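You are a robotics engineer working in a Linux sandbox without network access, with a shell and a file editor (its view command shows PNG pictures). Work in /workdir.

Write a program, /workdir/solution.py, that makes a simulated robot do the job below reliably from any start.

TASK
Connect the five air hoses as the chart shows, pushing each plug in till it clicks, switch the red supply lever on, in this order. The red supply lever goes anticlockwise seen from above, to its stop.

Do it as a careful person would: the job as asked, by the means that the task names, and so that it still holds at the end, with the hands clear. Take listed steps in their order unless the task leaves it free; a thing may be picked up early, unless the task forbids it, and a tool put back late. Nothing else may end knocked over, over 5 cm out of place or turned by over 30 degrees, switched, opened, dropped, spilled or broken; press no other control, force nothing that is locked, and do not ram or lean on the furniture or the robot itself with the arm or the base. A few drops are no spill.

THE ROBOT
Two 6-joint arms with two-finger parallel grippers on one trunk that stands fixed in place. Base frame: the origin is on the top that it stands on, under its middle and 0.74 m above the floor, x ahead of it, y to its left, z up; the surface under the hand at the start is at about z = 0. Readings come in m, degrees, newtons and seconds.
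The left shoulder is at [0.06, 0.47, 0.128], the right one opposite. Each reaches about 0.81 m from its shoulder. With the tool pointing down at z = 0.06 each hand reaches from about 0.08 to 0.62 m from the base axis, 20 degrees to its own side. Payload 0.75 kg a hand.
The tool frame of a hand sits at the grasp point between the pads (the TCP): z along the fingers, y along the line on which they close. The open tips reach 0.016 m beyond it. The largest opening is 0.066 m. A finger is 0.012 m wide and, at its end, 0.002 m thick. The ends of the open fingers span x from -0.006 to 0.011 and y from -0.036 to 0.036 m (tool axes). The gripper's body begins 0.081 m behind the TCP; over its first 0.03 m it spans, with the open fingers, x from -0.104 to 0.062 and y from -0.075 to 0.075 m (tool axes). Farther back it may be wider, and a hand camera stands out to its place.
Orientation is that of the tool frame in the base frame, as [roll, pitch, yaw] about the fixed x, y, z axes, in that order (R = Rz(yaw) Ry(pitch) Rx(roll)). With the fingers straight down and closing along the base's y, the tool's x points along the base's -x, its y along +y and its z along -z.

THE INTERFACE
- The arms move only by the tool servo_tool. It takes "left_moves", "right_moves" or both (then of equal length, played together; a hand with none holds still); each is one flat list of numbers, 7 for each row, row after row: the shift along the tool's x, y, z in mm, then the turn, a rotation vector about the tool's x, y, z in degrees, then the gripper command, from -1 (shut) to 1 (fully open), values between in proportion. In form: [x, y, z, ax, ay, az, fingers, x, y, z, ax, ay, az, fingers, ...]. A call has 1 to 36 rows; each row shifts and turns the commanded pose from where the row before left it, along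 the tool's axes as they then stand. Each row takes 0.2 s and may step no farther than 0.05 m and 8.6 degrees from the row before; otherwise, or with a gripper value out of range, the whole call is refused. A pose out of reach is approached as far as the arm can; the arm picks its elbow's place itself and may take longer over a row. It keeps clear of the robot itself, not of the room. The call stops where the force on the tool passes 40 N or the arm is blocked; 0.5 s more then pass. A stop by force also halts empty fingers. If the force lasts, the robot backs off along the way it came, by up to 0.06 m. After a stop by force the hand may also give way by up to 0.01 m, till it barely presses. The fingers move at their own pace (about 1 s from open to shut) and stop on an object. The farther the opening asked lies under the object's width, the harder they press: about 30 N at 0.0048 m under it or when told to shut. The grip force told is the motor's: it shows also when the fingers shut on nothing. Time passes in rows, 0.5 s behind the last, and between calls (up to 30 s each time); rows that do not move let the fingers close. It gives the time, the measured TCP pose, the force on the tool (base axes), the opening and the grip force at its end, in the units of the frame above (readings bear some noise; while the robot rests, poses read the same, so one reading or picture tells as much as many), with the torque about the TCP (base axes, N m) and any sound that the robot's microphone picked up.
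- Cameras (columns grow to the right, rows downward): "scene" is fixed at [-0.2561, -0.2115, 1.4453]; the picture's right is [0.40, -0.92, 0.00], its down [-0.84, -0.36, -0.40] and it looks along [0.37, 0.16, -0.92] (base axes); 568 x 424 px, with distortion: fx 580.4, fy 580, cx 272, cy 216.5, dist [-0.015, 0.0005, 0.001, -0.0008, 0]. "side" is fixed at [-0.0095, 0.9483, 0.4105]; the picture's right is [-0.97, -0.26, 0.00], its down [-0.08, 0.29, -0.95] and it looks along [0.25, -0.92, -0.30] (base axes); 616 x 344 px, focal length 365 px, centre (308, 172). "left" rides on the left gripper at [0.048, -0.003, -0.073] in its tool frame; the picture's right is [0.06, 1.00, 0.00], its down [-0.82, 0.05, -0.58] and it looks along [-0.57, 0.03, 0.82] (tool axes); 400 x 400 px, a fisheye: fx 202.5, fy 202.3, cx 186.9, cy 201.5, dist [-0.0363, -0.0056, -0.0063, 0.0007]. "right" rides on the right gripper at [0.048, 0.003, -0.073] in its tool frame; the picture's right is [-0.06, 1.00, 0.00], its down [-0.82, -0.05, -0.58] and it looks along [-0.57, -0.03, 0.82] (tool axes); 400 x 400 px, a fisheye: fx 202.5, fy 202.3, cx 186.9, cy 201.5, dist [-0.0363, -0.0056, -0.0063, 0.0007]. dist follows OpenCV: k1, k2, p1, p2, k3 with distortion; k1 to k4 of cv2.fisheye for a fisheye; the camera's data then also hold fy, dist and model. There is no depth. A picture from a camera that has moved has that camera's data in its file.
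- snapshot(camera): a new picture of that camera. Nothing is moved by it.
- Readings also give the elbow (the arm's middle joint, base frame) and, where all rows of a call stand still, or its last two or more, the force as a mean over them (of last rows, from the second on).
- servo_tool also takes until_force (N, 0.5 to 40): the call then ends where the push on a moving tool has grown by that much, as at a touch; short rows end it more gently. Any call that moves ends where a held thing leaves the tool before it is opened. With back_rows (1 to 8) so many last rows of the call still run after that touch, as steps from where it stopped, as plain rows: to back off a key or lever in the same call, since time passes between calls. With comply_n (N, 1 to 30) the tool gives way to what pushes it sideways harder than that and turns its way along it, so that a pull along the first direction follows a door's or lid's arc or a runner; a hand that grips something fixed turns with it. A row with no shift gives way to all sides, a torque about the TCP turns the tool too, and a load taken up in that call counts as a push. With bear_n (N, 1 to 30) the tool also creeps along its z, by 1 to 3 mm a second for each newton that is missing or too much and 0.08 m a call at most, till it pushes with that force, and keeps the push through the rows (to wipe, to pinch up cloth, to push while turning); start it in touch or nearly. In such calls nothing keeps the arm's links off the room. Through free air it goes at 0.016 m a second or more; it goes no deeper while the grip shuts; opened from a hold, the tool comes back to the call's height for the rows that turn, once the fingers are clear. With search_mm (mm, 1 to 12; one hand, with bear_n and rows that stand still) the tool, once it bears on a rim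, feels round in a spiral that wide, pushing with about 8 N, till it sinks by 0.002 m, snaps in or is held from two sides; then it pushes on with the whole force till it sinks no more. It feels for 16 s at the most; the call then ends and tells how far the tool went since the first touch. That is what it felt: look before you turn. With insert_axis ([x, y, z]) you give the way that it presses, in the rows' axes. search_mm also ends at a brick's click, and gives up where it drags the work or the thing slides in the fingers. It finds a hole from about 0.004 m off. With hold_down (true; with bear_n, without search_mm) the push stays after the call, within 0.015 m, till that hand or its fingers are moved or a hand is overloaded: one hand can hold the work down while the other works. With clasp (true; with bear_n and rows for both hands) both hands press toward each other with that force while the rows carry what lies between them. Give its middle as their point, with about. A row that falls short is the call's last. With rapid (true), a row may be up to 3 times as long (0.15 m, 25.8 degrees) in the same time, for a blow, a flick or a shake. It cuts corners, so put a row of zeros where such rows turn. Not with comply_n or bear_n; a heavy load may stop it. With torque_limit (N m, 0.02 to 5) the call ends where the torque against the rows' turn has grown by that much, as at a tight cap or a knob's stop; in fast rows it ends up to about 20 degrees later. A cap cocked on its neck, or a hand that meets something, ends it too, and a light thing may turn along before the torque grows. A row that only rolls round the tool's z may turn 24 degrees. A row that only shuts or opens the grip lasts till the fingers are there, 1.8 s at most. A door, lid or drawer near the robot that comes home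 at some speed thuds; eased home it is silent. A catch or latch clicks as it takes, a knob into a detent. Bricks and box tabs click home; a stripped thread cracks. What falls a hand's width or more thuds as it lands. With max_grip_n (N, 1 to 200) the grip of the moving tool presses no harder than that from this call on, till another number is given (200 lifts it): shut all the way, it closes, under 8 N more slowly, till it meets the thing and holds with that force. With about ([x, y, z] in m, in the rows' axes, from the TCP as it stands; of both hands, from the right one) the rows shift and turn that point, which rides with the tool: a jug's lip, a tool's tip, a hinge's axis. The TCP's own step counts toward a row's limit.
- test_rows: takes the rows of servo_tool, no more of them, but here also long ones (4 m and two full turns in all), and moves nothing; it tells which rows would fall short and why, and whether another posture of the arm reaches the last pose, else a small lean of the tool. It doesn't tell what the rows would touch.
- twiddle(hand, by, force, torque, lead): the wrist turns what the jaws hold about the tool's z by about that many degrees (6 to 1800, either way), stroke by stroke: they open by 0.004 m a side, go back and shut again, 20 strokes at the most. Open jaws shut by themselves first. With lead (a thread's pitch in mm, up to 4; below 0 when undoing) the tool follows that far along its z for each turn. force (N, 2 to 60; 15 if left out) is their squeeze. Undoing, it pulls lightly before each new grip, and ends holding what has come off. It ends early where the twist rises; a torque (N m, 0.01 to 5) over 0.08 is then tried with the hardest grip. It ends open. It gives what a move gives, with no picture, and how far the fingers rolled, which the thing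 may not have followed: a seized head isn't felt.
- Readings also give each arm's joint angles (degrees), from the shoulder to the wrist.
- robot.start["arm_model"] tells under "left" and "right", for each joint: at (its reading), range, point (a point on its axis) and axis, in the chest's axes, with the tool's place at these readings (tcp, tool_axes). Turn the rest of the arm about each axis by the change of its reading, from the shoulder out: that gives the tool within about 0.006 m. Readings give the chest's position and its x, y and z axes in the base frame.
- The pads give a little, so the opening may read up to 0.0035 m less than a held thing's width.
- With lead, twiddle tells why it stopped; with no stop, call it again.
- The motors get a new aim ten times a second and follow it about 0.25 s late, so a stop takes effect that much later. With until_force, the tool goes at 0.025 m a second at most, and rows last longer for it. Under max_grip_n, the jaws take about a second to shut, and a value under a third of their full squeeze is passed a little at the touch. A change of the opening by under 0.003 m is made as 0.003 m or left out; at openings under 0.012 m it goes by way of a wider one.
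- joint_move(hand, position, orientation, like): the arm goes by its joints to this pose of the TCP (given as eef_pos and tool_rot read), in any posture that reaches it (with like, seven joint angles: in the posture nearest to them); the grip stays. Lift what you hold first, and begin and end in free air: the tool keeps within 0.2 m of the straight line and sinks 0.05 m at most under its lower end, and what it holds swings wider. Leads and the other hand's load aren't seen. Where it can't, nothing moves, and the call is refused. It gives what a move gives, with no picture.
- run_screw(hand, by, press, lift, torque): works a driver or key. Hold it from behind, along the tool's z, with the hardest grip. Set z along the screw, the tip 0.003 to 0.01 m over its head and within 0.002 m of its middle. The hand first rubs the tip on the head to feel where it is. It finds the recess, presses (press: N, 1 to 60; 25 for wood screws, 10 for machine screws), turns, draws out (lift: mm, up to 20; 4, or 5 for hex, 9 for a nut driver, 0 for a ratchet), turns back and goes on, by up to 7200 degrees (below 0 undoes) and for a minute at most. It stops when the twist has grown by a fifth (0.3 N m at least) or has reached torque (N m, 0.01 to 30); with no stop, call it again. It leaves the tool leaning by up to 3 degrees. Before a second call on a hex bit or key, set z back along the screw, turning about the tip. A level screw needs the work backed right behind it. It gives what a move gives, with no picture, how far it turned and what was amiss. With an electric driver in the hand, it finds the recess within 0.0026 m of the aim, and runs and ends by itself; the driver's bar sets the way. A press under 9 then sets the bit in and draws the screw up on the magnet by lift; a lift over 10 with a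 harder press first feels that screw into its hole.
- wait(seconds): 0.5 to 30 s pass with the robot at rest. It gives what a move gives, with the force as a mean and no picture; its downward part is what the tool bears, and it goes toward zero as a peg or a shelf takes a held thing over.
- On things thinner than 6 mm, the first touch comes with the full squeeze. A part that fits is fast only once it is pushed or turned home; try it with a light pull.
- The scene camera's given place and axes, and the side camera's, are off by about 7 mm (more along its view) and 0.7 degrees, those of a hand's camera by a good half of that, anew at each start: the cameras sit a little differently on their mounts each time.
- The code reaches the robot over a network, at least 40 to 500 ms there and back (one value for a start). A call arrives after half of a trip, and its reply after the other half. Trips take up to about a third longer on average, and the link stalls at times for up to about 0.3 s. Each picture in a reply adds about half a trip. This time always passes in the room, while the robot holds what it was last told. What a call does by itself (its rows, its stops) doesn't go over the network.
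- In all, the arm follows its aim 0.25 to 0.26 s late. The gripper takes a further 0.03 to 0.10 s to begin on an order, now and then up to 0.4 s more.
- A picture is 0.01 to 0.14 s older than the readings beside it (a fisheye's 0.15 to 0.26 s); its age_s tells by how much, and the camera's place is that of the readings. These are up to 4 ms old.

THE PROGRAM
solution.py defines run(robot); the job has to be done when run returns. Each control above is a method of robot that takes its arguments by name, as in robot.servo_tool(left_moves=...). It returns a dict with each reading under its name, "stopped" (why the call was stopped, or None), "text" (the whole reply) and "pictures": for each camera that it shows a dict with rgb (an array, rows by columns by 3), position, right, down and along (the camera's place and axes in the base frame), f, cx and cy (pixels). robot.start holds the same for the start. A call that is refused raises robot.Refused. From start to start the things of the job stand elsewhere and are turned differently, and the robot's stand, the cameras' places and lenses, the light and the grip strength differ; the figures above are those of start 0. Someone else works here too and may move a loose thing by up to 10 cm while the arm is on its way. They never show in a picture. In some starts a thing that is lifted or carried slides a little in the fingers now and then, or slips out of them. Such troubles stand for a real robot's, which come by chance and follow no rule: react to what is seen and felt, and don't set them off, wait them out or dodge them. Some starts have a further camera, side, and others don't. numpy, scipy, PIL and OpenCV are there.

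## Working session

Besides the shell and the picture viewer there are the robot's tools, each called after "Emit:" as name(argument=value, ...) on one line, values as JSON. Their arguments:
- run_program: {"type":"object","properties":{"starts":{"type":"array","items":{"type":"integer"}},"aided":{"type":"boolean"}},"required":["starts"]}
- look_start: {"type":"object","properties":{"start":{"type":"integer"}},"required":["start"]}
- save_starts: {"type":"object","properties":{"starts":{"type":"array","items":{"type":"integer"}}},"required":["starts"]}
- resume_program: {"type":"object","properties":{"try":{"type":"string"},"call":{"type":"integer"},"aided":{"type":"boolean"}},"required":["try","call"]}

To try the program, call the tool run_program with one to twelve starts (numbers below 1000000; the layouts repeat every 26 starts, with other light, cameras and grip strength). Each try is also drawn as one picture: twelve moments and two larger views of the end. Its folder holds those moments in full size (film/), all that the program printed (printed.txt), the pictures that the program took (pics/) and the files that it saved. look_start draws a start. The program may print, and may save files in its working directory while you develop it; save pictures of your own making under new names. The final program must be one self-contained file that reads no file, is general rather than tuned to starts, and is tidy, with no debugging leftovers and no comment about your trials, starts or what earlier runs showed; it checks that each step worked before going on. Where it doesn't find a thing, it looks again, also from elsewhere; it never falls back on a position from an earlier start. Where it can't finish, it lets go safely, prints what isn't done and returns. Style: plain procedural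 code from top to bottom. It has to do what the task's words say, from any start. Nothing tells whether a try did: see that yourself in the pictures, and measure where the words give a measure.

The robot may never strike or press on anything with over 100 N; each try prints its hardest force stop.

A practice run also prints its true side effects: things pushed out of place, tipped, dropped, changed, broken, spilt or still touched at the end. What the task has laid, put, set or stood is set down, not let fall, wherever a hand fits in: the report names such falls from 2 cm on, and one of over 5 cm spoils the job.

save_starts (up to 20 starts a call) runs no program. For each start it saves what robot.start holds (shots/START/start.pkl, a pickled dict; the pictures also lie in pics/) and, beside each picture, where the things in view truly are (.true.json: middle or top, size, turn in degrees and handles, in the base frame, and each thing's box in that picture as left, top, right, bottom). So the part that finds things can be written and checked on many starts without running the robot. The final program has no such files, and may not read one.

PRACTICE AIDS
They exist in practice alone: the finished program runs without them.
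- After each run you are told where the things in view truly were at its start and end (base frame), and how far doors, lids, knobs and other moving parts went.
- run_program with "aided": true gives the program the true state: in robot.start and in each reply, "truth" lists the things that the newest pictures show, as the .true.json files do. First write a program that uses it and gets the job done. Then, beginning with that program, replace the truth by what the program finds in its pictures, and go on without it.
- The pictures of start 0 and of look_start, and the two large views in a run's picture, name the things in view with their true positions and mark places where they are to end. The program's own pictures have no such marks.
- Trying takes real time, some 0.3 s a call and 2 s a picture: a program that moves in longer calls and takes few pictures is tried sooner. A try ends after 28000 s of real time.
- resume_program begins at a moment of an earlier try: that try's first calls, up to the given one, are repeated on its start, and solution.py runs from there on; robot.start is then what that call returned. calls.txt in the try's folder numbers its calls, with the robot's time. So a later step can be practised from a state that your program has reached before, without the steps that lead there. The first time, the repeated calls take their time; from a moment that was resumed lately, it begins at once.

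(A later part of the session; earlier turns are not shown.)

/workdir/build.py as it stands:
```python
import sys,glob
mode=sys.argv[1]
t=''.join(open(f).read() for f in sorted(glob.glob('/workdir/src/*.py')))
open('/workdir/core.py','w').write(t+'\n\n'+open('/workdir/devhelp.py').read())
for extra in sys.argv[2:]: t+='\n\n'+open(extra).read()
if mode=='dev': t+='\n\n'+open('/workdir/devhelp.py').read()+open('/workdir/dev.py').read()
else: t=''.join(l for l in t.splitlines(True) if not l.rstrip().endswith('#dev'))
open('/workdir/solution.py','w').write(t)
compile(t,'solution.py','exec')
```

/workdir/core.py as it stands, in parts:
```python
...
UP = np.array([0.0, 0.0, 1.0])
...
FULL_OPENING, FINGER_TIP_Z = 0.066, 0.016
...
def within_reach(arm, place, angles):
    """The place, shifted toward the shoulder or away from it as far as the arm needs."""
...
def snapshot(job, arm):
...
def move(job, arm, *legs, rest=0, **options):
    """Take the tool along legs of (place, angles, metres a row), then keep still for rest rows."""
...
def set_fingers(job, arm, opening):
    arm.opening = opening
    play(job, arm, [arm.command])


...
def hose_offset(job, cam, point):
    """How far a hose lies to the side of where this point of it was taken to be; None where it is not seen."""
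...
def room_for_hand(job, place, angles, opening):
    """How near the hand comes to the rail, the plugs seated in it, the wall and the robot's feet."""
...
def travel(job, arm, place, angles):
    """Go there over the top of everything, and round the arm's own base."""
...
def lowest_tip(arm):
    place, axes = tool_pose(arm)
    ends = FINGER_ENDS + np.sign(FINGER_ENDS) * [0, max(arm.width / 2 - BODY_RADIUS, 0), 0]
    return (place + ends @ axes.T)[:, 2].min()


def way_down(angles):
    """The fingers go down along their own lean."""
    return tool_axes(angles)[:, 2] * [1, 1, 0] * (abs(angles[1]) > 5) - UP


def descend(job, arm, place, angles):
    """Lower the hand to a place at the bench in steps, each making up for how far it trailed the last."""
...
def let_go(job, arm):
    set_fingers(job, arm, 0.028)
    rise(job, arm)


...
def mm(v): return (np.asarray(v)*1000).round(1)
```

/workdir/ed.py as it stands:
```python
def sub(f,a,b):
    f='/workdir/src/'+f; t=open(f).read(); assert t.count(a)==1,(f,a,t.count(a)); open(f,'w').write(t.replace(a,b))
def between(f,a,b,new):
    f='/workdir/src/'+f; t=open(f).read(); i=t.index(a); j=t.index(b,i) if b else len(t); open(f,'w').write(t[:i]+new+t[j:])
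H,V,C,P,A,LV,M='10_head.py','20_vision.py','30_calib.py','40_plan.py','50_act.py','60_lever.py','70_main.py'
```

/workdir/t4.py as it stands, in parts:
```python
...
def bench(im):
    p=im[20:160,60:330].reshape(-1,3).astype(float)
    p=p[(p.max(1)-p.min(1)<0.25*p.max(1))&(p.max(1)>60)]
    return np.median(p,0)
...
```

```bash
cd /workdir; python3 summ.py 025_start116 025_start128 025_start106 025_start108 025_start104 025_start105 2>&1 | cut -c1-230
```

```text
== 025_start116

k7 #63 R blue .18 -.13 88 . 10 .6 9.4 -> .05 -.19 115
blu>bla k7 #99 L yellow .16 .17 -104 . 10 .5 11.2 -> .05 .25 -125
blu>bla k7 #133 L green .23 .40 87 . 10 .3 2.2 -> S1 h147(10) P(23,16!)
blu>bla k7 #194 L green .21 .02 -42 . 10 .0 3.1 -> P1 h208(10) P(23,17!)
blu>bla k7 #250 R blue .05 -.18 117 . -15 1.3 15.6 -> 'TUG' .08 -.25 -.1 -.04 off[-0.-0.0.]0.7202096045017243 pinch2.1
k12 #308 L black .12 . -92 . 10 .1 6.6 -> .08 .17 60
bla>red k7 #342 L black .08 .17 76 . 10 .9 3.5 -> M2 h356(10) <b> <b> <b> P(23r,17!)
bla>yel k7 #399 R black .13 -.27 -52 . 20 .4 .4 -> CB h413(20) P(18,18!)
k7 #454 L yellow .04 .24 -127 . 10 1.4 15.9 -> M14 h469(10) P(18,15!)
k7 #506 L yellow .11 .34 -92 . 10 .0 26.6 -> 'TUG' .11 .29 -.01 -.07 off[1.-0.-0.]0.8434606671333315 pinch2.1
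k7 #538 L yellow .10 .27 79 . 10 .5 8.5 -> S2 h552(10) P(23,16!)
k7 #592 L red .01 .30 -82 . . .7 9.8 -> .05 .25 59
k7 #628 R red .07 -.06 128 . 20 .5 8.8 -> .11 -.07 -115
k7 #662 R red .11 -.07 -94 -12 10 4.6 9.4 -> CA w14.7/14.7 h676(10) P(23,17!)
k7 #716 R red .04 .10 123 12 20 2.3 2.3 -> M4 w16.0/16.0 h730(20) P(4,-1) h746(20) P(4,1) h776(20) <b> <b> P(23r,16!)
k7 #832 R blue -.04 -.22 109 . 10 1.5 13.7 -> .14 .05 94
#852 R blue .13 -.29 -85 . 20 1.3 14.1 -> M1 h866(20) <b> <b> P(23r,17!)
#907 L blue .15 .13 15 . 10 .7 .7 -> P2 h922(10) P(23,17!).......... | lever now 91.5 | All five hoses are connected and the supply is on.
== 025_start128

yel>red #49 R black .26 -.39 -85 . 10 .3 5.4 -> CB h63(10) P(23,16!)
yel>red #89 R black .23 -.01 23 . 10 3.6 8.7 -> M2 h104(10) P(23,17!)
yel>red #130 L yellow .21 .31 83 . 10 1.7 17.8 -> .08 .25 74
bla>yel #150 L green .25 .32 91 . 10 .2 .5 -> S1 h164(10) P(23,16!)
bla>yel #190 L green .26 .00 -51 . 10 .0 .3 -> P1 h204(10) P(8,2) h221(10) P(23r,17!)
bla>yel yel>red #248 L red .18 .09 -23 . 10 .2 10.6 -> .17 .05 -87
yel>red #268 R yellow .18 -.06 -65 . 10 .1 11.7 -> .14 -.23 -51
red>yel #289 R red .17 .04 -56 . 10 .3 10.4 -> CA h303(10) P(23,16!)
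bla>blu yel>blu k7 #341 R red .09 .11 117 . 10 .0 13.4 -> 'TUG' .11 .03 -.15 off[0.90.4-0.]0.7636893630027772 pinch2.8
#360 L yellow .16 -.04 -176 . 10 4.6 16.6 -> .11 .13 95 w16.0/16.0
bla>blu #380 R red .14 -.02 80 . 10 .0 .2 -> M4 h394(10) <b> P(23,15!)
#434 R blue -.28 -77 -12 10 1.4 9.8 -> M1 w16.5/16.5 h448(10) <b> P(23,17!)
#474 L blue .18 -.01 104 12 -15 2.8 10.7 -> .11 .2 65 wNone/16.5
blu>yel #496 L yellow .17 .16 -109 . 10 1.8 20.6 -> 'TUG' .16 .08 -.14 .05 off[0.9-0.3-0.]0.7813823521137238 pinch2.0
#514 L blue .06 .17 -212 . 10 .0 21.5 -> 'TUG' .15 .12 -.03 -.15 offNone0.0
#524 L blue .06 .17 -219 . 10 .8 23.6 -> 'TUG' .11 .14 .03 -.15 off[-0.-0.0.]0.8310071766376494 pinch0.0
#543 L blue .06 .17 -28 . 10 3.0 16.4 -> .07 .23 65
#563 L blue .07 .21 -65 . 10 .1 16.0 -> .11 .24 50
#583 L blue .11 .24 83 . 10 .5 .5 -> P2 h597(11) P(23r,17!)
#624 L yellow .11 .18 31 . 10 .8 .8 -> S2 h639(13) P(18,16!)
#664 L yellow .08 .07 -120 . 20 2.1 2.1 -> M14 h678(20) P(18,15!).......... | lever now 92.5 | All five hoses are connected and the supply is on.
== 025_start106

k4 #53 R red .20 .05 -86 . . 1.0 8.1 -> .11 -.23 -71
k4 #75 L green .34 .47 71 . 10 .9 3.2 -> S1 h89(10) P(23,17!)
k4 #119 L green .28 .09 -16 . 10 1.5 1.5 -> P1 h134(10) P(23,18!)
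k4 #164 L red .16 .09 68 . 10 .2 10.3 -> .11 .25 55
red>yel k4 #188 L blue .27 .01 74 . 10 1.4 1.5 -> P2 h202(10) P(23,16!)
red>yel k4 #246 L blue .12 -.11 -102 . 20 3.1 3.1 -> M1 h260(20) P(23,17!)
red>yel k4 #288 R black .26 -.10 89 . 10 .1 2.8 -> .14 -.15 113
red>yel #308 R black .13 -.15 117 . 10 .0 .5 -> M2 h322(10) P(23,16!)
red>yel #348 R black .18 -.34 -87 . 20 .9 .9 -> CB h362(20) P(18,16!)
red>yel #387 L red .11 .25 55 . 10 .5 1.7 -> M4 h401(10) <b> P(23,18!)
k7 #443 R red .1 -.13 -81 . 10 .3 .3 -> CA h457(10) P(23,16!)
#481 L yellow .07 -.02 -90 -12 10 1.0 12.1 -> 'TUG' .07 .05 .02 .15 off[0.0.0.]0.8292107820510866 pinch0.0
#497 L yellow .07 -.02 -86 . 20 .4 13.8 -> 'TUG' .05 .11 .02 .15 off[-1.-0.1-0.]0.8041948914527894 pinch2.5
k12 #555 R yellow .07 .12 88 . 10 .7 8.4 -> .14 -.23 -45
#575 L yellow .06 .09 78 . . 2.2 2.2 -> S2 h589(0) P(8,3) h606(0) P(8,3) h623(0) P(8,2) h640(0) P(8,2) h657(0) P(4,2) h673(0) P(8,2) h690(0) P(8,2) FAIL
#716 L yellow .10 .14 32 . 10 .8 2.3 -> S2 h730(10) P(18,17!)
#755 L yellow .07 .08 -110 . 20 1.7 1.7 -> M14 h769(20) P(18,16!).......... | lever now 91.5 | All five hoses are connected and the supply is on.
== 025_start108

k5 #55 R black .20 -.41 -95 -12 20 1.9 1.9 -> CB w16.3/16.3 h69(20) P(23r,21!)
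k6 #115 R black .23 -.02 49 . 10 .4 4.4 -> M2 h129(10) P(23,17!)
k6 #165 L green .31 .00 -89 . 10 .6 6.3 -> .23 .05 -104
#186 L red .35 .47 84 . 10 .0 7.5 -> .17 -.11 -93
red>gre #207 L red .32 .10 -17 . 10 .8 2.1 -> M4 h221(10) <b> P(23,16!)
#247 R red .13 -.15 -83 . 10 .5 4.1 -> CA h261(-12) h267(-15) P(4,-1) h283(-18) FAIL <F>
#298 L yellow .23 -.01 -72 . 10 .4 6.1 -> .14 -.03 -97
#318 R red .16 -.24 -94 . 10 .7 1.7 -> CA h332(10) P(23,17!)
#358 L green .30 .39 84 . 10 .2 3.8 -> S1 h372(10) P(18,17!)
#397 L green .24 .02 -59 . 10 .2 4.2 -> P1 h412(10) P(23,16!)
#438 L yellow .18 .31 89 . 10 .0 8.0 -> S2 w16.9/16.5 h452(10) P(23,17!)
#478 L yellow .14 .06 -113 . 10 .4 8.4 -> M14 h492(10) P(4,0) h508(9) P(23r,22!)
k5 #543 R blue .09 -.29 -74 . 20 1.3 11.5 -> M1 h557(20) P(18,16!)
#582 L blue .12 -20 . 10 .0 4.3 -> .13 .23 64
#602 L blue .12 .23 95 . . .4 .4 -> P2 h616(0) P(4,0) h632(-0) P(23,16!)..... i5=1.3.... | lever now 91.5 | All five hoses are connected and the supply is on.
== 025_start104

blu>bla #53 L red .26 .12 -93 . 10 .2 8.9 -> .11 .25 -160
blu>bla red>yel #73 L green .31 -.02 -89 . 10 .5 2.8 -> .17 .01 -109
blu>bla red>yel #94 L green .28 .33 77 . 10 2.7 2.7 -> S1 h108(10) P(18,16!)
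blu>bla #133 L red .15 .25 -179 . 10 1.6 10.7 -> .05 .25 -152
blu>bla red>yel #153 L green .17 .00 -102 . 10 .6 .6 -> P1 h167(10) P(23,16!)
blu>bla red>yel #193 R blue .22 -.27 77 . 10 .7 11.8 -> .05 -.15 -172
blu>bla red>yel k6 #225 R black .28 -.30 -91 . 10 .7 5.2 -> CB h239(10) P(23,15!)
blu>bla red>yel k6 #275 L blue .27 .06 74 . 10 .3 8.2 -> .17 .13 67
red>yel #295 R black .25 .03 89 . 10 .0 .0 -> M2 h309(10) P(23,17!)
red>yel k6 #345 L blue .17 .13 72 . 10 .2 1.3 -> P2 h359(10) P(23,15!)
red>yel #385 L blue .09 -.06 -134 . 10 2.4 2.4 -> M1 h399(10) <b> P(23,16!)
red>yel #425 L red .33 .40 59 . 10 .9 10.6 -> .23 -.03 -57
red>yel #446 R red .23 -.03 -47 . 10 .0 3.2 -> CA h460(10) P(23,16!)
#486 R red .10 .09 124 . 10 1.7 1.7 -> M4 h500(10) <b> P(23,17!)
#526 L yellow .16 .36 77 12 20 2.0 2.0 -> S2 w16.1/14.9 h540(20) P(18,16!)
#565 L yellow .11 .08 -121 . 10 1.3 1.3 -> M14 h579(10) P(18,16!).......... | lever now 91.5 | All five hoses are connected and the supply is on.
== 025_start105

k4 #53 R black .17 -.02 111 . 10 .0 .0 -> M2 h67(10) P(18,16!)
k5 #98 R black .28 -.35 -74 . 10 .4 .4 -> CB h112(10) P(4,0) h128(10) P(18,14!)
k5 #161 L yellow .22 -.03 -90 . 10 .0 5.8 -> .14 -.03 -101
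#182 R red .32 .04 -81 12 . 3.0 3.0 -> CA w16.5/16.2 h196(0) P(23,16!)
k4 #226 R red .19 .12 101 . 20 2.3 2.3 -> M4 h240(20) P(18,16!)
k4 #271 R yellow .14 -.03 79 . 10 .1 7.9 -> .14 -.19 -98
k4 #293 L green .36 .46 85 . 10 .1 8.8 -> S1 h307(10) P(23r,18!)
#334 L green .35 .11 -7 . 20 1.5 1.5 -> P1 h348(15) P(23,16!)
#374 L blue .10 84 12 10 1.2 2.0 -> P2 w16.5/16.5 h388(10) P(23,17!)
#414 L blue .10 -.06 -125 . 10 1.8 1.8 -> M1 h428(10) P(18,16!)
#453 L yellow .15 .15 94 . . .8 .8 -> S2 h467(0) P(18,15!)
#492 L yellow .13 .07 -118 . 10 .7 .7 -> M14 h506(10) P(23,15!)......... i9=1.4 | lever now 91.5 | All five hoses are connected and the supply is on.
```

```bash
cd /workdir; grep -h -B3 "pinch" runs/02[2-5]_*/dev.txt | grep -E "pinch|TUG" | cut -c1-150 | sed -e 's/grasp.*TUG/TUG/' | paste - - | cut -c1-200 | awk '{$1=$1};1' | sed -e 's/array//g' | tail -40
```

```text
681 left blue [0.132 0.198] [-88. 0. 10.] 0.038 TUG', ([0.13 , 0.138]), ([ 0.01, -0.07])) pinch 2.7 0.8 [-3.9 -0.4 7.1]
265 right black [ 0.108 -0.35 ] [245. 12. 10.] 0.031 TUG', ([ 0.115, -0.289]), ([-0.08, 0.13])) pinch 3.1 -0.1 [-7.3 1.6 12.8]
462 right black [ 0.207 -0.022] [82. 0. 10.] 0.038 TUG', ([ 0.196, -0.082]), ([-0.03, -0.06])) pinch 2.0 0.7 [0. 1.4 6.3]
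1262 right blue [0.198 0.013] [88. 0. 10.] 0.038 TUG', ([ 0.212, -0.083]), ([-0.14, -0.05])) pinch 2.7 0.2 [-4.5 -1.5 9.6]
1022 left red [0.197 0.074] [-58. 0. 10.] 0.038 TUG', ([0.247, 0.068]), ([-0.08, -0.13])) pinch 2.0 0.1 [-2.8 2.3 6.5]
1412 right red [ 0.296 -0.02 ] [68. 0. 10.] 0.031 TUG', ([ 0.276, -0.066]), ([-0.15, 0. ])) pinch 2.8 3.1 [-1.7 -7.4 13.1]
1511 right red [ 0.296 -0.014] [231. 0. 10.] 0.038 TUG', ([ 0.254, -0.057]), ([-0.11, 0. ])) pinch 0.0 0.0 [1.3 3.5 6. ]
1614 left red [ 0.297 -0.013] [-122. 0. 10.] 0.038 TUG', ([ 0.256, -0.056]), ([-0.11, 0. ])) pinch 0.3 0.3 [-0.9 1.8 6.1]
1668 right red [ 0.298 -0.013] [44. 0. 10.] 0.038 TUG', ([ 0.255, -0.054]), ([-0.11, 0. ])) pinch 0.0 1.6 [ 0.3 -0.2 2.6]
1703 right red [ 0.299 -0.014] [231. 0. -15.] 0.038 TUG', ([ 0.251, -0.058]), ([-0.11, 0. ])) pinch 0.0 -0.1 [0.8 1. 6.4]
1748 left red [ 0.3 -0.013] [-137. 0. 10.] 0.038 TUG', ([ 0.256, -0.053]), ([-0.11, 0. ])) pinch 0.0 0.3 [ 0.6 -0.1 6. ]
1881 right red [ 0.308 -0.019] [215. 0. 10.] 0.038 TUG', ([ 0.258, -0.054]), ([-0.11, 0. ])) PINNED pinch 0.0 0.0 [1.5 4.2 6.2]
1914 right red [ 0.313 -0.019] [28. 0. 10.] 0.038 TUG', ([ 0.23 , -0.074]), ([-0.07, -0.02])) pinch 0.0 0.7 [0.3 2. 2.9]
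1972 right red [ 0.315 -0.017] [31. 0. 0.] 0.038 TUG', ([ 0.263, -0.044]), ([-0.11, 0. ])) pinch 0.3 -0.1 [-0.1 2.3 3.8]
537 right red [0.186 0.132] [108. 0. 10.] 0.038 TUG', ([ 0.209, -0.006]), ([ 0.03, -0.15])) pinch 1.8 -1.0 [-0.3 -4.2 3.9]
145 right black [ 0.238 -0.015] [58. 0. 10.] 0.038 TUG', ([ 0.183, -0.074]), ([-0.08, -0.13])) pinch 2.8 1.0 [-1.1 0.7 9.7]
361 left yellow [0.169 0.052] [-111. 0. 10.] 0.038 TUG', ([0.186, 0.11 ]), ([-0.02, 0.11])) pinch 2.2 0.4 [ 0. -1. 4.4]
554 right black [ 0.221 -0.026] [49. 0. 10.] 0.038 TUG', ([ 0.188, -0.076]), ([-0.03, -0.15])) pinch 0.9 0.2 [-0.5 1.6 2.7]
605 right green [ 0.168 -0.059] [-26. 0. 10.] 0.038 TUG', ([ 0.224, -0.083]), ([-0.12, -0.1 ])) PINNED pinch 2.9 2.1 [ 0.1 -3.1 16.2]
724 right green [ 0.081 -0.154] [192. 0. 10.] 0.031 TUG', ([ 0.14, -0.14]), ([ 0.03, -0.15])) pinch 1.9 0.8 [ 3.3 -4.7 14.8]
1219 left green [0.204 0.248] [-74. 0. -15.] 0.038 TUG', ([0.188, 0.301]), ([-0.1 , -0.04])) pinch 0.6 0.3 [0.6 0.7 5.9]
1533 left red [0.212 0.268] [-81. 0. 10.] 0.038 TUG', ([0.227, 0.212]), ([-0.08, -0.13])) pinch 1.9 0.2 [-3.3 2.8 8.7]
985 left green [0.168 0.264] [62. 0. 10.] 0.026 TUG', ([0.143, 0.209]), ([ 0.01, -0.07])) pinch 1.8 0.1 [ 0.6 -3.4 5.5]
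1374 right red [0.254 0.153] [111. 0. 10.] 0.038 TUG', ([0.259, 0.002]), ([-0.02, -0.15])) pinch 0.0 0.3 [-1.1 -1.1 4.2]
1403 right red [0.254 0.152] [-69. 0. 10.] 0.038 TUG', ([ 0.248, -0.003]), ([ 0.03, -0.15])) PINNED pinch 0.0 0.2 [1.4 3. 3.5]
1469 right red [0.237 0.145] [112. 0. 10.] 0.038 TUG', ([ 0.254, -0.024]), ([ 0.03, -0.15])) pinch 0.0 0.4 [2.2 1.8 5.7]
1504 left red [0.236 0.148] [-92. 0. 10.] 0.038 TUG', ([0.219, 0.09 ]), ([-0.02, -0.15])) pinch 2.8 -0.2 [ 1.1 -0.5 6.6]
896 left yellow [ 0.072 -0.026] [-90. -12. 10.] 0.038 TUG', ([0.072, 0.054]), ([0.02, 0.15])) pinch 0.0 0.4 [4.4 4.8 6.4]
927 left yellow [ 0.071 -0.027] [-86. 0. 20.] 0.038 TUG', ([0.055, 0.115]), ([0.02, 0.15])) pinch 2.5 1.7 [-6.3 0.7 6.7]
565 right black [ 0.219 -0.027] [52. 0. 10.] 0.038 TUG', ([ 0.186, -0.077]), ([-0.03, -0.15])) pinch 0.7 0.7 [-2.5 -3.5 3.8]
1813 right red [0.135 0.085] [101. 0. 10.] 0.038 TUG', ([0.149, 0.025]), ([-0.03, -0.15])) pinch 2.2 1.0 [-2.3 -3.7 8.9]
536 right blue [ 0.05 -0.188] [117. 0. -15.] 0.038 TUG', ([ 0.084, -0.256]), ([-0.1 , -0.04])) pinch 2.1 0.3 [-3.1 -0.4 10. ]
1050 left yellow [0.115 0.348] [-92. 0. 10.] 0.038 TUG', ([0.112, 0.296]), ([-0.01, -0.07])) pinch 2.1 0.3 [-1.5 5.7 17.1]
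709 right red [0.095 0.116] [117. 0. 10.] 0.038 TUG', ([0.119, 0.038]), ([ 0.03, -0.15])) pinch 2.8 0.9 [2.3 5.5 6.4]
1032 left yellow [0.175 0.166] [-109. 0. 10.] 0.031 TUG', ([0.164, 0.087]), ([-0.14, 0.05])) pinch 2.0 0.5 [ 0.3 -0.6 8.5]
1114 left blue [0.062 0.175] [-219. 0. 10.] 0.038 TUG', ([0.116, 0.146]), ([ 0.03, -0.15])) pinch 0.0 0.7 [-1.2 -0.7 4.6]
```

```bash
cd /workdir; cat > e6.py <<'E'
from ed import *
between(A,'def tug(','# ---------------------------------------------------------------- seating','''def pinch_hose(job, grasp, place):
    """Shut the fingers on a hose, going lower where they have passed over it. Tells whether they hold it."""
    arm, angles = grasp.arm, grasp.angles
    for lower in (0.0015, 0.0032):
        arm.opening = grasp.opening
        if travel(job, arm, place - way_down(angles) * 0.05, angles) and descend(job, arm, place - lower * UP, angles):
            set_fingers(job, arm, 0.0)
            print('   pinch', mm(arm.width), mm(lowest_tip(arm)), arm.force)  #dev
            if 0.0005 < arm.width < 0.007:
                return True
        let_go(job, arm)
    return False


def tug(job, grasp, pull):
    """Pinch a hose and draw it along just above the bench. Tells whether that worked."""
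    arm, angles = grasp.arm, grasp.angles
    above, arm.opening = grasp.place - way_down(angles) * 0.05, FULL_OPENING
    if room_for_hand(job, above, angles, FULL_OPENING) < 0.012:
        above = within_reach(arm, np.r_[grasp.place[:2], 0.125], angles)
    travel(job, arm, above, angles)
    offset = hose_offset(job, snapshot(job, arm), grasp.plug)
    print('   hose', None if offset is None else mm(offset), hose_offset.note)  #dev
    if (offset is None or room_for_hand(job, grasp.place + offset, angles, grasp.opening) < 0.002
            or not pinch_hose(job, grasp, grasp.place + offset)):
        return False
    legs = [(arm.place + share * pull + height * UP, angles, 0.01)
            for share, height in ((0.05, 0.02), (0.2, 0.032), (0.85, 0.032), (1, 0.008))]
    drawn = move(job, arm, *legs, rest=1, until_force=30)
    let_go(job, arm)
    return drawn


''')
E
python3 e6.py && python3 build.py dev && rm -rf src_026 && cp -r src src_026
```

```text
(no output)
```

Emit:
run_program(starts=[133,109,110,114,115,117,119,120,121], aided=true)

```text
start 133: the program ran to its end; ended at 2229 s after 1140 calls; force stops 0; side effects: none; picture: runs/026_start133/film.png
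truly, at the start (base frame, m): green air hose middle [0.271, 0.136, 0.003]; green hose plug middle [0.253, 0.318, 0.008], turned 107.0 degrees; green hose plug middle [0.28, -0.046, 0.008], turned 48.0 degrees; blue air hose middle [0.285, -0.288, 0.003]; blue hose plug middle [0.26, -0.107, 0.008], turned 75.0 degrees; blue hose plug middle [0.31, -0.469, 0.008], turned 45.0 degrees; yellow air hose middle [0.133, 0.109, 0.003]; yellow hose plug middle [0.113, 0.289, 0.008], turned 140.0 degrees; yellow hose plug middle [0.202, -0.058, 0.008], turned -156.0 degrees; red air hose middle [0.274, 0.296, 0.003]; red hose plug middle [0.256, 0.478, 0.008], turned 62.0 degrees; red hose plug middle [0.291, 0.114, 0.008], turned 41.0 degrees; black air hose middle [0.146, -0.182, 0.009]; black hose plug middle [0.223, -0.02, 0.009], turned 58.0 degrees; black hose plug middle [0.107, -0.36, 0.008], turned -3.0 degrees; red supply lever middle [0.369, 0.105, 0.09], turned to 0.0 degrees (shut 0.0, open 90.0)
truly, at the end (base frame, m): green air hose middle [0.212, 0.182, 0.028]; green hose plug middle [0.312, 0.214, 0.045], turned 90.0 degrees; green hose plug middle [0.312, 0.144, 0.045], turned 90.0 degrees; blue air hose middle [0.215, 0.041, 0.025]; blue hose plug middle [0.312, 0.094, 0.045], turned 91.0 degrees; blue hose plug middle [0.312, -0.023, 0.045], turned 90.0 degrees; yellow air hose middle [0.231, 0.135, 0.04]; yellow hose plug middle [0.312, 0.259, 0.045], turned -115.0 degrees; yellow hose plug middle [0.312, 0.024, 0.045], turned 90.0 degrees; red air hose middle [0.216, -0.121, 0.026]; red hose plug middle [0.312, -0.069, 0.045], turned 90.0 degrees; red hose plug middle [0.312, -0.189, 0.045], turned 88.0 degrees; black air hose middle [0.238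, -0.178, 0.034]; black hose plug middle [0.312, -0.116, 0.045], turned 89.0 degrees; black hose plug middle [0.312, -0.303, 0.045], turned 89.0 degrees; red supply lever middle [0.383, 0.119, 0.09], turned to 90.0 degrees (shut 0.0, open 90.0)
truly, parts that move: red supply lever turns from 0 (shut) to 90 (open) degrees: 0 at the start, 0 to 90 on the way, 90 at the end
seated 10 notseated 1 stops 5 | All five hoses are connected and the supply is on. | cpu 222 wall 3287 rss 382

start 109: the program ran to its end; ended at 1016 s after 617 calls; force stops 0; side effects: none; picture: runs/026_start109/film.png
truly, at the start (base frame, m): green air hose middle [0.303, 0.268, 0.003]; green hose plug middle [0.281, 0.45, 0.008], turned 136.0 degrees; green hose plug middle [0.324, 0.087, 0.008], turned 135.0 degrees; blue air hose middle [0.122, -0.114, 0.003]; blue hose plug middle [0.123, 0.069, 0.008], turned 66.0 degrees; blue hose plug middle [0.12, -0.297, 0.008], turned 36.0 degrees; yellow air hose middle [0.166, 0.13, 0.003]; yellow hose plug middle [0.182, 0.312, 0.008], turned 41.0 degrees; yellow hose plug middle [0.15, -0.052, 0.008], turned 55.0 degrees; red air hose middle [0.301, 0.184, 0.004]; red hose plug middle [0.305, 0.367, 0.008], turned 90.0 degrees; red hose plug middle [0.297, 0.001, 0.008], turned 46.0 degrees; black air hose middle [0.324, -0.205, 0.003]; black hose plug middle [0.341, -0.023, 0.008], turned 90.0 degrees; black hose plug middle [0.306, -0.387, 0.008], turned 32.0 degrees; red supply lever middle [0.419, 0.155, 0.09], turned to 0.0 degrees (shut 0.0, open 90.0)
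truly, at the end (base frame, m): green air hose middle [0.263, 0.236, 0.026]; green hose plug middle [0.362, 0.264, 0.045], turned 90.0 degrees; green hose plug middle [0.362, 0.194, 0.045], turned 90.0 degrees; blue air hose middle [0.264, 0.09, 0.028]; blue hose plug middle [0.362, 0.144, 0.045], turned 90.0 degrees; blue hose plug middle [0.362, 0.027, 0.045], turned 90.0 degrees; yellow air hose middle [0.283, 0.193, 0.038]; yellow hose plug middle [0.362, 0.309, 0.045], turned 105.0 degrees; yellow hose plug middle [0.362, 0.074, 0.045], turned 84.0 degrees; red air hose middle [0.266, -0.072, 0.026]; red hose plug middle [0.362, -0.019, 0.045], turned 90.0 degrees; red hose plug middle [0.362, -0.139, 0.045], turned -109.0 degrees; black air hose middle [0.273, -0.155, 0.028]; black hose plug middle [0.362, -0.066, 0.045], turned 98.0 degrees; black hose plug middle [0.362, -0.253, 0.045], turned -143.0 degrees; red supply lever middle [0.433, 0.169, 0.09], turned to 90.0 degrees (shut 0.0, open 90.0)
truly, parts that move: red supply lever turns from 0 (shut) to 90 (open) degrees: 0 at the start, 0 to 90 on the way, 90 at the end
seated 10 notseated 0 stops 1 | All five hoses are connected and the supply is on. | cpu 94 wall 1610 rss 296

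start 110: the program ran to its end; ended at 1207 s after 715 calls; force stops 0; side effects: none; picture: runs/026_start110/film.png
truly, at the start (base frame, m): green air hose middle [0.359, 0.319, 0.003]; green hose plug middle [0.398, 0.498, 0.008], turned 83.0 degrees; green hose plug middle [0.321, 0.14, 0.008], turned 25.0 degrees; blue air hose middle [0.136, -0.186, 0.003]; blue hose plug middle [0.112, -0.005, 0.008], turned 74.0 degrees; blue hose plug middle [0.16, -0.367, 0.008], turned 44.0 degrees; yellow air hose middle [0.233, 0.291, 0.003]; yellow hose plug middle [0.287, 0.466, 0.008], turned 29.0 degrees; yellow hose plug middle [0.18, 0.116, 0.008], turned 43.0 degrees; red air hose middle [0.272, 0.174, 0.003]; red hose plug middle [0.327, 0.348, 0.008], turned 42.0 degrees; red hose plug middle [0.216, 0.0, 0.008], turned 27.0 degrees; black air hose middle [0.291, -0.153, 0.003]; black hose plug middle [0.333, 0.025, 0.008], turned 82.0 degrees; black hose plug middle [0.248, -0.331, 0.008], turned 24.0 degrees; red supply lever middle [0.419, 0.155, 0.09], turned to 0.0 degrees (shut 0.0, open 90.0)
truly, at the end (base frame, m): green air hose middle [0.263, 0.232, 0.024]; green hose plug middle [0.362, 0.264, 0.045], turned -117.0 degrees; green hose plug middle [0.362, 0.194, 0.045], turned 75.0 degrees; blue air hose middle [0.265, 0.092, 0.026]; blue hose plug middle [0.362, 0.144, 0.045], turned -62.0 degrees; blue hose plug middle [0.362, 0.027, 0.045], turned -75.0 degrees; yellow air hose middle [0.284, 0.192, 0.035]; yellow hose plug middle [0.362, 0.309, 0.045], turned 97.0 degrees; yellow hose plug middle [0.362, 0.074, 0.045], turned 87.0 degrees; red air hose middle [0.265, -0.075, 0.028]; red hose plug middle [0.362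, -0.019, 0.045], turned 98.0 degrees; red hose plug middle [0.362, -0.139, 0.045], turned -106.0 degrees; black air hose middle [0.273, -0.155, 0.029]; black hose plug middle [0.362, -0.066, 0.045], turned -89.0 degrees; black hose plug middle [0.362, -0.253, 0.045], turned -127.0 degrees; red supply lever middle [0.433, 0.169, 0.09], turned to 90.0 degrees (shut 0.0, open 90.0)
truly, parts that move: red supply lever turns from 0 (shut) to 90 (open) degrees: 0 at the start, 0 to 90 on the way, 90 at the end
seated 10 notseated 0 stops 0 | All five hoses are connected and the supply is on. | cpu 96 wall 1789 rss 336

start 114: the program ran to its end; ended at 951 s after 614 calls; force stops 0; side effects: none; picture: runs/026_start114/film.png
truly, at the start (base frame, m): green air hose middle [0.299, 0.294, 0.003]; green hose plug middle [0.291, 0.477, 0.008], turned 98.0 degrees; green hose plug middle [0.307, 0.112, 0.008], turned 40.0 degrees; blue air hose middle [0.293, -0.303, 0.003]; blue hose plug middle [0.315, -0.121, 0.008], turned 60.0 degrees; blue hose plug middle [0.27, -0.484, 0.008], turned 30.0 degrees; yellow air hose middle [0.133, 0.186, 0.005]; yellow hose plug middle [0.178, 0.364, 0.008], turned 48.0 degrees; yellow hose plug middle [0.09, 0.008, 0.008], turned 57.0 degrees; red air hose middle [0.127, 0.106, 0.003]; red hose plug middle [0.119, 0.285, 0.008], turned 116.0 degrees; red hose plug middle [0.139, -0.074, 0.008], turned 87.0 degrees; black air hose middle [0.17, -0.174, 0.003]; black hose plug middle [0.205, 0.006, 0.008], turned 84.0 degrees; black hose plug middle [0.135, -0.354, 0.008], turned 27.0 degrees; red supply lever middle [0.419, 0.155, 0.09], turned to 0.0 degrees (shut 0.0, open 90.0)
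truly, at the end (base frame, m): green air hose middle [0.264, 0.234, 0.024]; green hose plug middle [0.362, 0.264, 0.045], turned -64.0 degrees; green hose plug middle [0.362, 0.194, 0.045], turned -151.0 degrees; blue air hose middle [0.265, 0.091, 0.026]; blue hose plug middle [0.362, 0.144, 0.045], turned 94.0 degrees; blue hose plug middle [0.362, 0.027, 0.045], turned -126.0 degrees; yellow air hose middle [0.284, 0.194, 0.035]; yellow hose plug middle [0.362, 0.309, 0.045], turned 90.0 degrees; yellow hose plug middle [0.362, 0.074, 0.045], turned 54.0 degrees; red air hose middle [0.265, -0.074, 0.028]; red hose plug middle [0.362, -0.019, 0.045], turned 85.0 degrees; red hose plug middle [0.362, -0.139, 0.045], turned -94.0 degrees; black air hose middle [0.273, -0.158, 0.028]; black hose plug middle [0.362, -0.066, 0.045], turned 91.0 degrees; black hose plug middle [0.362, -0.253, 0.045], turned -91.0 degrees; red supply lever middle [0.433, 0.169, 0.09], turned to 90.0 degrees (shut 0.0, open 90.0)
truly, parts that move: red supply lever turns from 0 (shut) to 90 (open) degrees: 0 at the start, 0 to 90 on the way, 90 at the end
seated 10 notseated 0 stops 6 | All five hoses are connected and the supply is on. | cpu 80 wall 1607 rss 272

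start 115: the program ran to its end; ended at 1279 s after 697 calls; force stops 0; side effects: none; picture: runs/026_start115/film.png
truly, at the start (base frame, m): green air hose middle [0.298, 0.124, 0.003]; green hose plug middle [0.283, 0.304, 0.008], turned 162.0 degrees; green hose plug middle [0.34, -0.053, 0.008], turned 39.0 degrees; blue air hose middle [0.189, -0.249, 0.003]; blue hose plug middle [0.177, -0.066, 0.008], turned 71.0 degrees; blue hose plug middle [0.201, -0.431, 0.008], turned 41.0 degrees; yellow air hose middle [0.155, 0.12, 0.003]; yellow hose plug middle [0.192, 0.299, 0.008], turned 37.0 degrees; yellow hose plug middle [0.118, -0.06, 0.008], turned 50.0 degrees; red air hose middle [0.241, 0.282, 0.003]; red hose plug middle [0.233, 0.465, 0.008], turned -111.0 degrees; red hose plug middle [0.25, 0.099, 0.008], turned -84.0 degrees; black air hose middle [0.163, -0.1, 0.003]; black hose plug middle [0.165, 0.083, 0.008], turned 96.0 degrees; black hose plug middle [0.16, -0.283, 0.008], turned 38.0 degrees; red supply lever middle [0.419, 0.155, 0.09], turned to 0.0 degrees (shut 0.0, open 90.0)
truly, at the end (base frame, m): green air hose middle [0.265, 0.217, 0.024]; green hose plug middle [0.362, 0.264, 0.045], turned -111.0 degrees; green hose plug middle [0.362, 0.194, 0.045], turned 92.0 degrees; blue air hose middle [0.267, 0.101, 0.028]; blue hose plug middle [0.362, 0.144, 0.045], turned 93.0 degrees; blue hose plug middle [0.362, 0.027, 0.045], turned 90.0 degrees; yellow air hose middle [0.291, 0.196, 0.046]; yellow hose plug middle [0.362, 0.309, 0.045], turned -90.0 degrees; yellow hose plug middle [0.362, 0.074, 0.045], turned 30.0 degrees; red air hose middle [0.265, -0.081, 0.027]; red hose plug middle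 [0.362, -0.019, 0.045], turned 107.0 degrees; red hose plug middle [0.362, -0.139, 0.045], turned -74.0 degrees; black air hose middle [0.273, -0.155, 0.027]; black hose plug middle [0.362, -0.066, 0.045], turned 90.0 degrees; black hose plug middle [0.362, -0.253, 0.045], turned -22.0 degrees; red supply lever middle [0.433, 0.169, 0.09], turned to 90.0 degrees (shut 0.0, open 90.0)
truly, parts that move: red supply lever turns from 0 (shut) to 90 (open) degrees: 0 at the start, 0 to 90 on the way, 90 at the end
seated 10 notseated 1 stops 1 | All five hoses are connected and the supply is on. | cpu 106 wall 2058 rss 286

start 117: the program ran to its end; ended at 1179 s after 586 calls; force stops 0; side effects: none; picture: runs/026_start117/film.png
truly, at the start (base frame, m): green air hose middle [0.354, 0.308, 0.003]; green hose plug middle [0.358, 0.491, 0.008], turned 94.0 degrees; green hose plug middle [0.35, 0.125, 0.008], turned 36.0 degrees; blue air hose middle [0.109, -0.121, 0.003]; blue hose plug middle [0.091, 0.062, 0.008], turned 72.0 degrees; blue hose plug middle [0.126, -0.303, 0.008], turned 42.0 degrees; yellow air hose middle [0.126, 0.096, 0.003]; yellow hose plug middle [0.111, 0.278, 0.008], turned 51.0 degrees; yellow hose plug middle [0.142, -0.086, 0.008], turned 65.0 degrees; red air hose middle [0.262, 0.255, 0.003]; red hose plug middle [0.31, 0.432, 0.008], turned 45.0 degrees; red hose plug middle [0.215, 0.079, 0.008], turned 30.0 degrees; black air hose middle [0.321, -0.268, 0.003]; black hose plug middle [0.29, -0.087, 0.008], turned 105.0 degrees; black hose plug middle [0.352, -0.448, 0.008], turned 47.0 degrees; red supply lever middle [0.419, 0.155, 0.09], turned to 0.0 degrees (shut 0.0, open 90.0)
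truly, at the end (base frame, m): green air hose middle [0.263, 0.233, 0.024]; green hose plug middle [0.362, 0.264, 0.045], turned 129.0 degrees; green hose plug middle [0.362, 0.194, 0.045], turned 151.0 degrees; blue air hose middle [0.264, 0.092, 0.029]; blue hose plug middle [0.362, 0.144, 0.045], turned -84.0 degrees; blue hose plug middle [0.362, 0.027, 0.045], turned 79.0 degrees; yellow air hose middle [0.284, 0.194, 0.034]; yellow hose plug middle [0.362, 0.309, 0.045], turned -71.0 degrees; yellow hose plug middle [0.362, 0.074, 0.045], turned 88.0 degrees; red air hose middle [0.265, -0.081, 0.027]; red hose plug middle [0.362, -0.019, 0.045], turned 154.0 degrees; red hose plug middle [0.362, -0.139, 0.045], turned -88.0 degrees; black air hose middle [0.273, -0.156, 0.028]; black hose plug middle [0.362, -0.066, 0.045], turned 105.0 degrees; black hose plug middle [0.362, -0.253, 0.045], turned -70.0 degrees; red supply lever middle [0.433, 0.169, 0.09], turned to 90.0 degrees (shut 0.0, open 90.0)
truly, parts that move: red supply lever turns from 0 (shut) to 90 (open) degrees: 0 at the start, 0 to 90 on the way, 90 at the end
seated 10 notseated 0 stops 0 | All five hoses are connected and the supply is on. | cpu 89 wall 1653 rss 294

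start 119: the program ran to its end; ended at 1114 s after 591 calls; force stops 0; side effects: none; picture: runs/026_start119/film.png
truly, at the start (base frame, m): green air hose middle [0.329, 0.269, 0.003]; green hose plug middle [0.319, 0.452, 0.008], turned 98.0 degrees; green hose plug middle [0.338, 0.087, 0.008], turned 41.0 degrees; blue air hose middle [0.12, -0.135, 0.003]; blue hose plug middle [0.139, 0.047, 0.008], turned 61.0 degrees; blue hose plug middle [0.1, -0.317, 0.008], turned 31.0 degrees; yellow air hose middle [0.187, 0.238, 0.003]; yellow hose plug middle [0.181, 0.421, 0.008], turned 48.0 degrees; yellow hose plug middle [0.193, 0.055, 0.008], turned 62.0 degrees; red air hose middle [0.264, 0.227, 0.003]; red hose plug middle [0.238, 0.408, 0.008], turned 68.0 degrees; red hose plug middle [0.289, 0.046, 0.008], turned 53.0 degrees; black air hose middle [0.318, -0.23, 0.003]; black hose plug middle [0.344, -0.049, 0.008], turned 87.0 degrees; black hose plug middle [0.291, -0.411, 0.008], turned 29.0 degrees; red supply lever middle [0.419, 0.155, 0.09], turned to 0.0 degrees (shut 0.0, open 90.0)
truly, at the end (base frame, m): green air hose middle [0.264, 0.232, 0.024]; green hose plug middle [0.362, 0.264, 0.045], turned -109.0 degrees; green hose plug middle [0.362, 0.194, 0.045], turned 138.0 degrees; blue air hose middle [0.266, 0.092, 0.025]; blue hose plug middle [0.362, 0.144, 0.045], turned -108.0 degrees; blue hose plug middle [0.362, 0.027, 0.045], turned 82.0 degrees; yellow air hose middle [0.284, 0.193, 0.035]; yellow hose plug middle [0.362, 0.309, 0.045], turned -89.0 degrees; yellow hose plug middle [0.362, 0.074, 0.045], turned -38.0 degrees; red air hose middle [0.264, -0.073, 0.034]; red hose plug middle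 [0.362, -0.019, 0.045], turned 90.0 degrees; red hose plug middle [0.362, -0.139, 0.045], turned 90.0 degrees; black air hose middle [0.273, -0.156, 0.029]; black hose plug middle [0.362, -0.066, 0.045], turned 92.0 degrees; black hose plug middle [0.362, -0.253, 0.045], turned -93.0 degrees; red supply lever middle [0.433, 0.169, 0.09], turned to 90.0 degrees (shut 0.0, open 90.0)
truly, parts that move: red supply lever turns from 0 (shut) to 90 (open) degrees: 0 at the start, 0 to 90 on the way, 90 at the end
seated 10 notseated 0 stops 2 | All five hoses are connected and the supply is on. | cpu 90 wall 1684 rss 289

start 120: the program ran to its end; ended at 861 s after 579 calls; force stops 0; side effects: none; picture: runs/026_start120/film.png
truly, at the start (base frame, m): green air hose middle [0.283, 0.16, 0.003]; green hose plug middle [0.269, 0.342, 0.008], turned -137.0 degrees; green hose plug middle [0.268, -0.021, 0.008], turned -72.0 degrees; blue air hose middle [0.119, -0.149, 0.003]; blue hose plug middle [0.176, 0.022, 0.008], turned 102.0 degrees; blue hose plug middle [0.093, -0.33, 0.008], turned 12.0 degrees; yellow air hose middle [0.131, 0.126, 0.003]; yellow hose plug middle [0.141, 0.309, 0.008], turned -6.0 degrees; yellow hose plug middle [0.105, -0.055, 0.008], turned -157.0 degrees; red air hose middle [0.233, 0.255, 0.003]; red hose plug middle [0.225, 0.438, 0.008], turned 62.0 degrees; red hose plug middle [0.24, 0.073, 0.008], turned 47.0 degrees; black air hose middle [0.318, -0.109, 0.003]; black hose plug middle [0.311, 0.074, 0.008], turned -137.0 degrees; black hose plug middle [0.333, -0.292, 0.008], turned -25.0 degrees; red supply lever middle [0.419, 0.155, 0.09], turned to 0.0 degrees (shut 0.0, open 90.0)
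truly, at the end (base frame, m): green air hose middle [0.263, 0.232, 0.024]; green hose plug middle [0.362, 0.264, 0.045], turned -151.0 degrees; green hose plug middle [0.362, 0.194, 0.045], turned 91.0 degrees; blue air hose middle [0.264, 0.093, 0.031]; blue hose plug middle [0.362, 0.144, 0.045], turned -79.0 degrees; blue hose plug middle [0.362, 0.027, 0.045], turned 91.0 degrees; yellow air hose middle [0.284, 0.194, 0.034]; yellow hose plug middle [0.362, 0.309, 0.045], turned -65.0 degrees; yellow hose plug middle [0.362, 0.074, 0.045], turned 104.0 degrees; red air hose middle [0.265, -0.074, 0.027]; red hose plug middle [0.362, -0.019, 0.045], turned 97.0 degrees; red hose plug middle [0.362, -0.139, 0.045], turned -91.0 degrees; black air hose middle [0.273, -0.156, 0.028]; black hose plug middle [0.362, -0.066, 0.045], turned 87.0 degrees; black hose plug middle [0.362, -0.253, 0.045], turned -78.0 degrees; red supply lever middle [0.433, 0.169, 0.09], turned to 90.0 degrees (shut 0.0, open 90.0)
truly, parts that move: red supply lever turns from 0 (shut) to 90 (open) degrees: 0 at the start, 0 to 90 on the way, 90 at the end
seated 10 notseated 0 stops 2 | All five hoses are connected and the supply is on. | cpu 92 wall 1404 rss 274

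start 121: the program ran to its end; ended at 1047 s after 639 calls; force stops 0; side effects: none; picture: runs/026_start121/film.png
truly, at the start (base frame, m): green air hose middle [0.324, 0.143, 0.003]; green hose plug middle [0.327, 0.326, 0.008], turned 41.0 degrees; green hose plug middle [0.315, -0.04, 0.008], turned 74.0 degrees; blue air hose middle [0.119, -0.096, 0.003]; blue hose plug middle [0.092, 0.085, 0.008], turned 75.0 degrees; blue hose plug middle [0.147, -0.277, 0.008], turned 45.0 degrees; yellow air hose middle [0.297, 0.302, 0.004]; yellow hose plug middle [0.25, 0.479, 0.008], turned 10.0 degrees; yellow hose plug middle [0.346, 0.126, 0.008], turned 105.0 degrees; red air hose middle [0.18, 0.165, 0.003]; red hose plug middle [0.22, 0.344, 0.008], turned 47.0 degrees; red hose plug middle [0.141, -0.014, 0.008], turned 32.0 degrees; black air hose middle [0.256, -0.2, 0.003]; black hose plug middle [0.231, -0.019, 0.008], turned 103.0 degrees; black hose plug middle [0.28, -0.381, 0.008], turned 45.0 degrees; red supply lever middle [0.419, 0.155, 0.09], turned to 0.0 degrees (shut 0.0, open 90.0)
truly, at the end (base frame, m): green air hose middle [0.263, 0.232, 0.024]; green hose plug middle [0.362, 0.264, 0.045], turned -81.0 degrees; green hose plug middle [0.362, 0.194, 0.045], turned 86.0 degrees; blue air hose middle [0.264, 0.092, 0.03]; blue hose plug middle [0.362, 0.144, 0.045], turned -80.0 degrees; blue hose plug middle [0.362, 0.027, 0.045], turned 85.0 degrees; yellow air hose middle [0.284, 0.195, 0.034]; yellow hose plug middle [0.362, 0.074, 0.045], turned -90.0 degrees; yellow hose plug middle [0.362, 0.309, 0.045], turned -80.0 degrees; red air hose middle [0.265, -0.073, 0.028]; red hose plug middle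 [0.362, -0.019, 0.045], turned 41.0 degrees; red hose plug middle [0.362, -0.139, 0.045], turned 90.0 degrees; black air hose middle [0.273, -0.156, 0.028]; black hose plug middle [0.362, -0.066, 0.045], turned 93.0 degrees; black hose plug middle [0.362, -0.253, 0.045], turned -115.0 degrees; red supply lever middle [0.433, 0.169, 0.09], turned to 90.0 degrees (shut 0.0, open 90.0)
truly, parts that move: red supply lever turns from 0 (shut) to 90 (open) degrees: 0 at the start, 0 to 90 on the way, 90 at the end
seated 10 notseated 0 stops 3 | All five hoses are connected and the supply is on. | cpu 100 wall 1672 rss 281
```

```bash
cd /workdir; python3 summ.py 026_start133 026_start115 2>&1 | cut -c1-230; python3 story.py 026_start133 0 21; grep -h -i "hardest\|stop" runs/026_start133/printed.txt | head
```

```text
== 026_start133

#49 R blue .26 -.11 -83 . 10 .3 9.7 -> .14 -.27 97 down [-0.1  0.4  0.4] gap 2.3 [1.3 1.4 4
#65 L red .29 .12 -85 12 10 5.2 14.0 -> .05 .25 -98 down [-2.4  1.4  0.4] gap 1.6 [-4.9  7.9
k4 #83 R blue .25 -.11 -71 . . 3.3 14.2 -> .08 -.23 99
blu>bla #106 L black .22 -.02 -121 . 10 .8 15.1 -> .05 .25 61
blu>bla #126 L red .28 .12 94 -12 10 5.7 17.0 -> .17 .25 -111
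blu>bla #146 R yellow .19 -.05 -57 . 10 .2 10.5 -> .14 -.27 -87
bla>blu blu>bla #168 L green .19 .00 -88 . 10 .0 5.9 -> P1 h182(10) P(23,18!)
blu>bla #208 L green .24 .35 67 . 10 13.8 16.9 -> S1 h222(7) P(23r,20!)
bla>red blu>bla k7 #275 R yellow .12 .07 98 . 10 .0 14.5 -> .05 -.11 119
blu>bla #295 R blue .08 -.01 122 12 10 7.4 14.3 -> .17 -.03 68
k9 #338 R black .15 -.10 64 . 10 2.3 11.6 -> .11 -.11 -77
k9 #383 L blue .07 -.05 87 12 . 6.7 7.9 -> P2 w14.8/14.8 h397(0) P(23r,17!)
bla>red blu>bla k8 #442 R blue .12 -.16 -85 . 10 2.9 10.2 -> M1 h456(10) P(23,18!)
k9 #505 R black .14 -.12 -106 -12 . 2.1 9.2 -> CB h519(-2) P(8,2) h536(-6) P(4,1) h552(-6) P(4,0) h568(-6) P(4,0) h584(-6) P(4,0) h600(-6) P(4,0) h616(-6) P(4,1) FAIL
#642 R black .17 -.16 2 . 10 .0 1.0 -> CB h656(10) P(23,17!)
yel>bla bla>yel #682 R black .08 -.07 107 . 20 .5 4.5 -> M2 h696(20) P(23,18!)
bla>yel #722 R yellow -.08 -20 . -15 1.5 10.4 -> .14 -.03 93 <left>
#740 L yellow .13 -.01 -68 . 10 .1 10.3 -> .11 -.07 64
bla>yel bla>red #776 L yellow .10 -.05 -56 . . 1.1 11.1 -> .14 -.03 59
bla>yel bla>red #797 L yellow .13 -.02 88 . . .9 8.8 -> S2 h811(0) P(4,0) h834(0) P(23,15!)
bla>red #860 L yellow .22 -.04 -70 . 10 .5 .6 -> M14 w17.0/6.0
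gre>red bla>red #876 L yellow .22 -.04 -56 . 10 3.9 3.9 -> M14 w15.4/15.4 h890(18) <b> P(23,18!)
gre>red bla>red #916 L red .10 .11 -126 . 10 1.5 12.9 -> .14 -.07 -68
bla>red #934 L red .20 .26 -107 . 10 .0 15.4 -> 'TUG' .14 .09 -.14 .05 PINNED off[-0.0.0.]0.7792846083641052 pinch1.8
#950 L red .17 .18 -2 . 10 .0 20.7 -> 'TUG' .09 .19 -.15 -.  off[-0.-1.-0.]0.7237025976181031 pinch2.8
k7 #982 L red .02 .20 1 . 10 1.1 11.0 -> M4 h996(10) <b> P(18,18!)
#1021 R red -.01 -.17 34 . 10 1.1 16.4 -> .18 -.30 -45
#1041 R red .18 -.30 -69 . 10 .1 .1 -> CA w16.4/14.8 h1055(10) P(23r,21!).......... | lever now 93.5 | All five hoses are connected and the supply is on.
== 026_start115

#49 L green .28 .29 85 . 10 .4 8.2 -> .26 .37 135
#69 R black .15 -.27 -91 . 10 .4 .7 -> CB h84(10) P(18,17!)
bla>blu #109 R black .15 -.00 95 . 10 .1 .1 -> M2 h123(10) P(23,16!)
#149 L blue .17 -.07 -86 . 10 .1 8.8 -> .17 .01 59
#169 R red .24 .10 93 . 20 .4 6.9 -> .26 -.35 -53
red>blu bla>blu #189 L green .26 .37 134 . 10 .2 4.0 -> S1 h203(10) P(18,16!)
red>blu bla>blu #228 L green .31 .02 -43 . 10 .2 3.8 -> P1 h242(10) P(23,15!)
red>blu bla>blu #268 R red .25 -.35 -56 . 10 .1 3.1 -> CA h282(10) P(18,16!)
red>blu bla>blu #305 R red .14 .01 105 . 10 .8 16.3 -> 'TUG' .13 -.08 .05 -.1  off[1.0.3-0.]0.7413631856441499 pinch3.1
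red>blu #323 R red .13 -.09 66 . 10 3.5 8.4 -> M4 h337(10) P(18,16!)
#362 L blue .16 -.07 90 . . 1.4 5.3 -> P2 h376(0) P(4,-0) h392(-1) P(4,-0) h408(-4) P(4,-0) h424(-8) P(4,-1) h440(-15) h446(-20) FAIL
#462 R blue .14 -.15 -83 . 10 .7 2.2 -> M1 h476(10) <b> P(23,16!)
#502 L blue .15 .16 87 . 10 .2 1.2 -> P2 h517(10) P(23,15!)
#543 L yellow .21 .23 -32 . 10 1.8 9.6 -> .26 .37 73 w15.0/15.0
#563 L yellow .25 .37 84 . 10 .0 .0 -> S2 h577(10) P(23,15!)
#603 L yellow .14 .12 -122 . 10 .9 .9 -> M14 h617(10) P(4,0) h633(10) P(23r,20!).......... | lever now 92.0 | All five hoses are connected and the supply is on.
seated 10 notseated 1 stops 5 | All five hoses are connected and the supply is on. | cpu 222 wall 3287 rss 382
```

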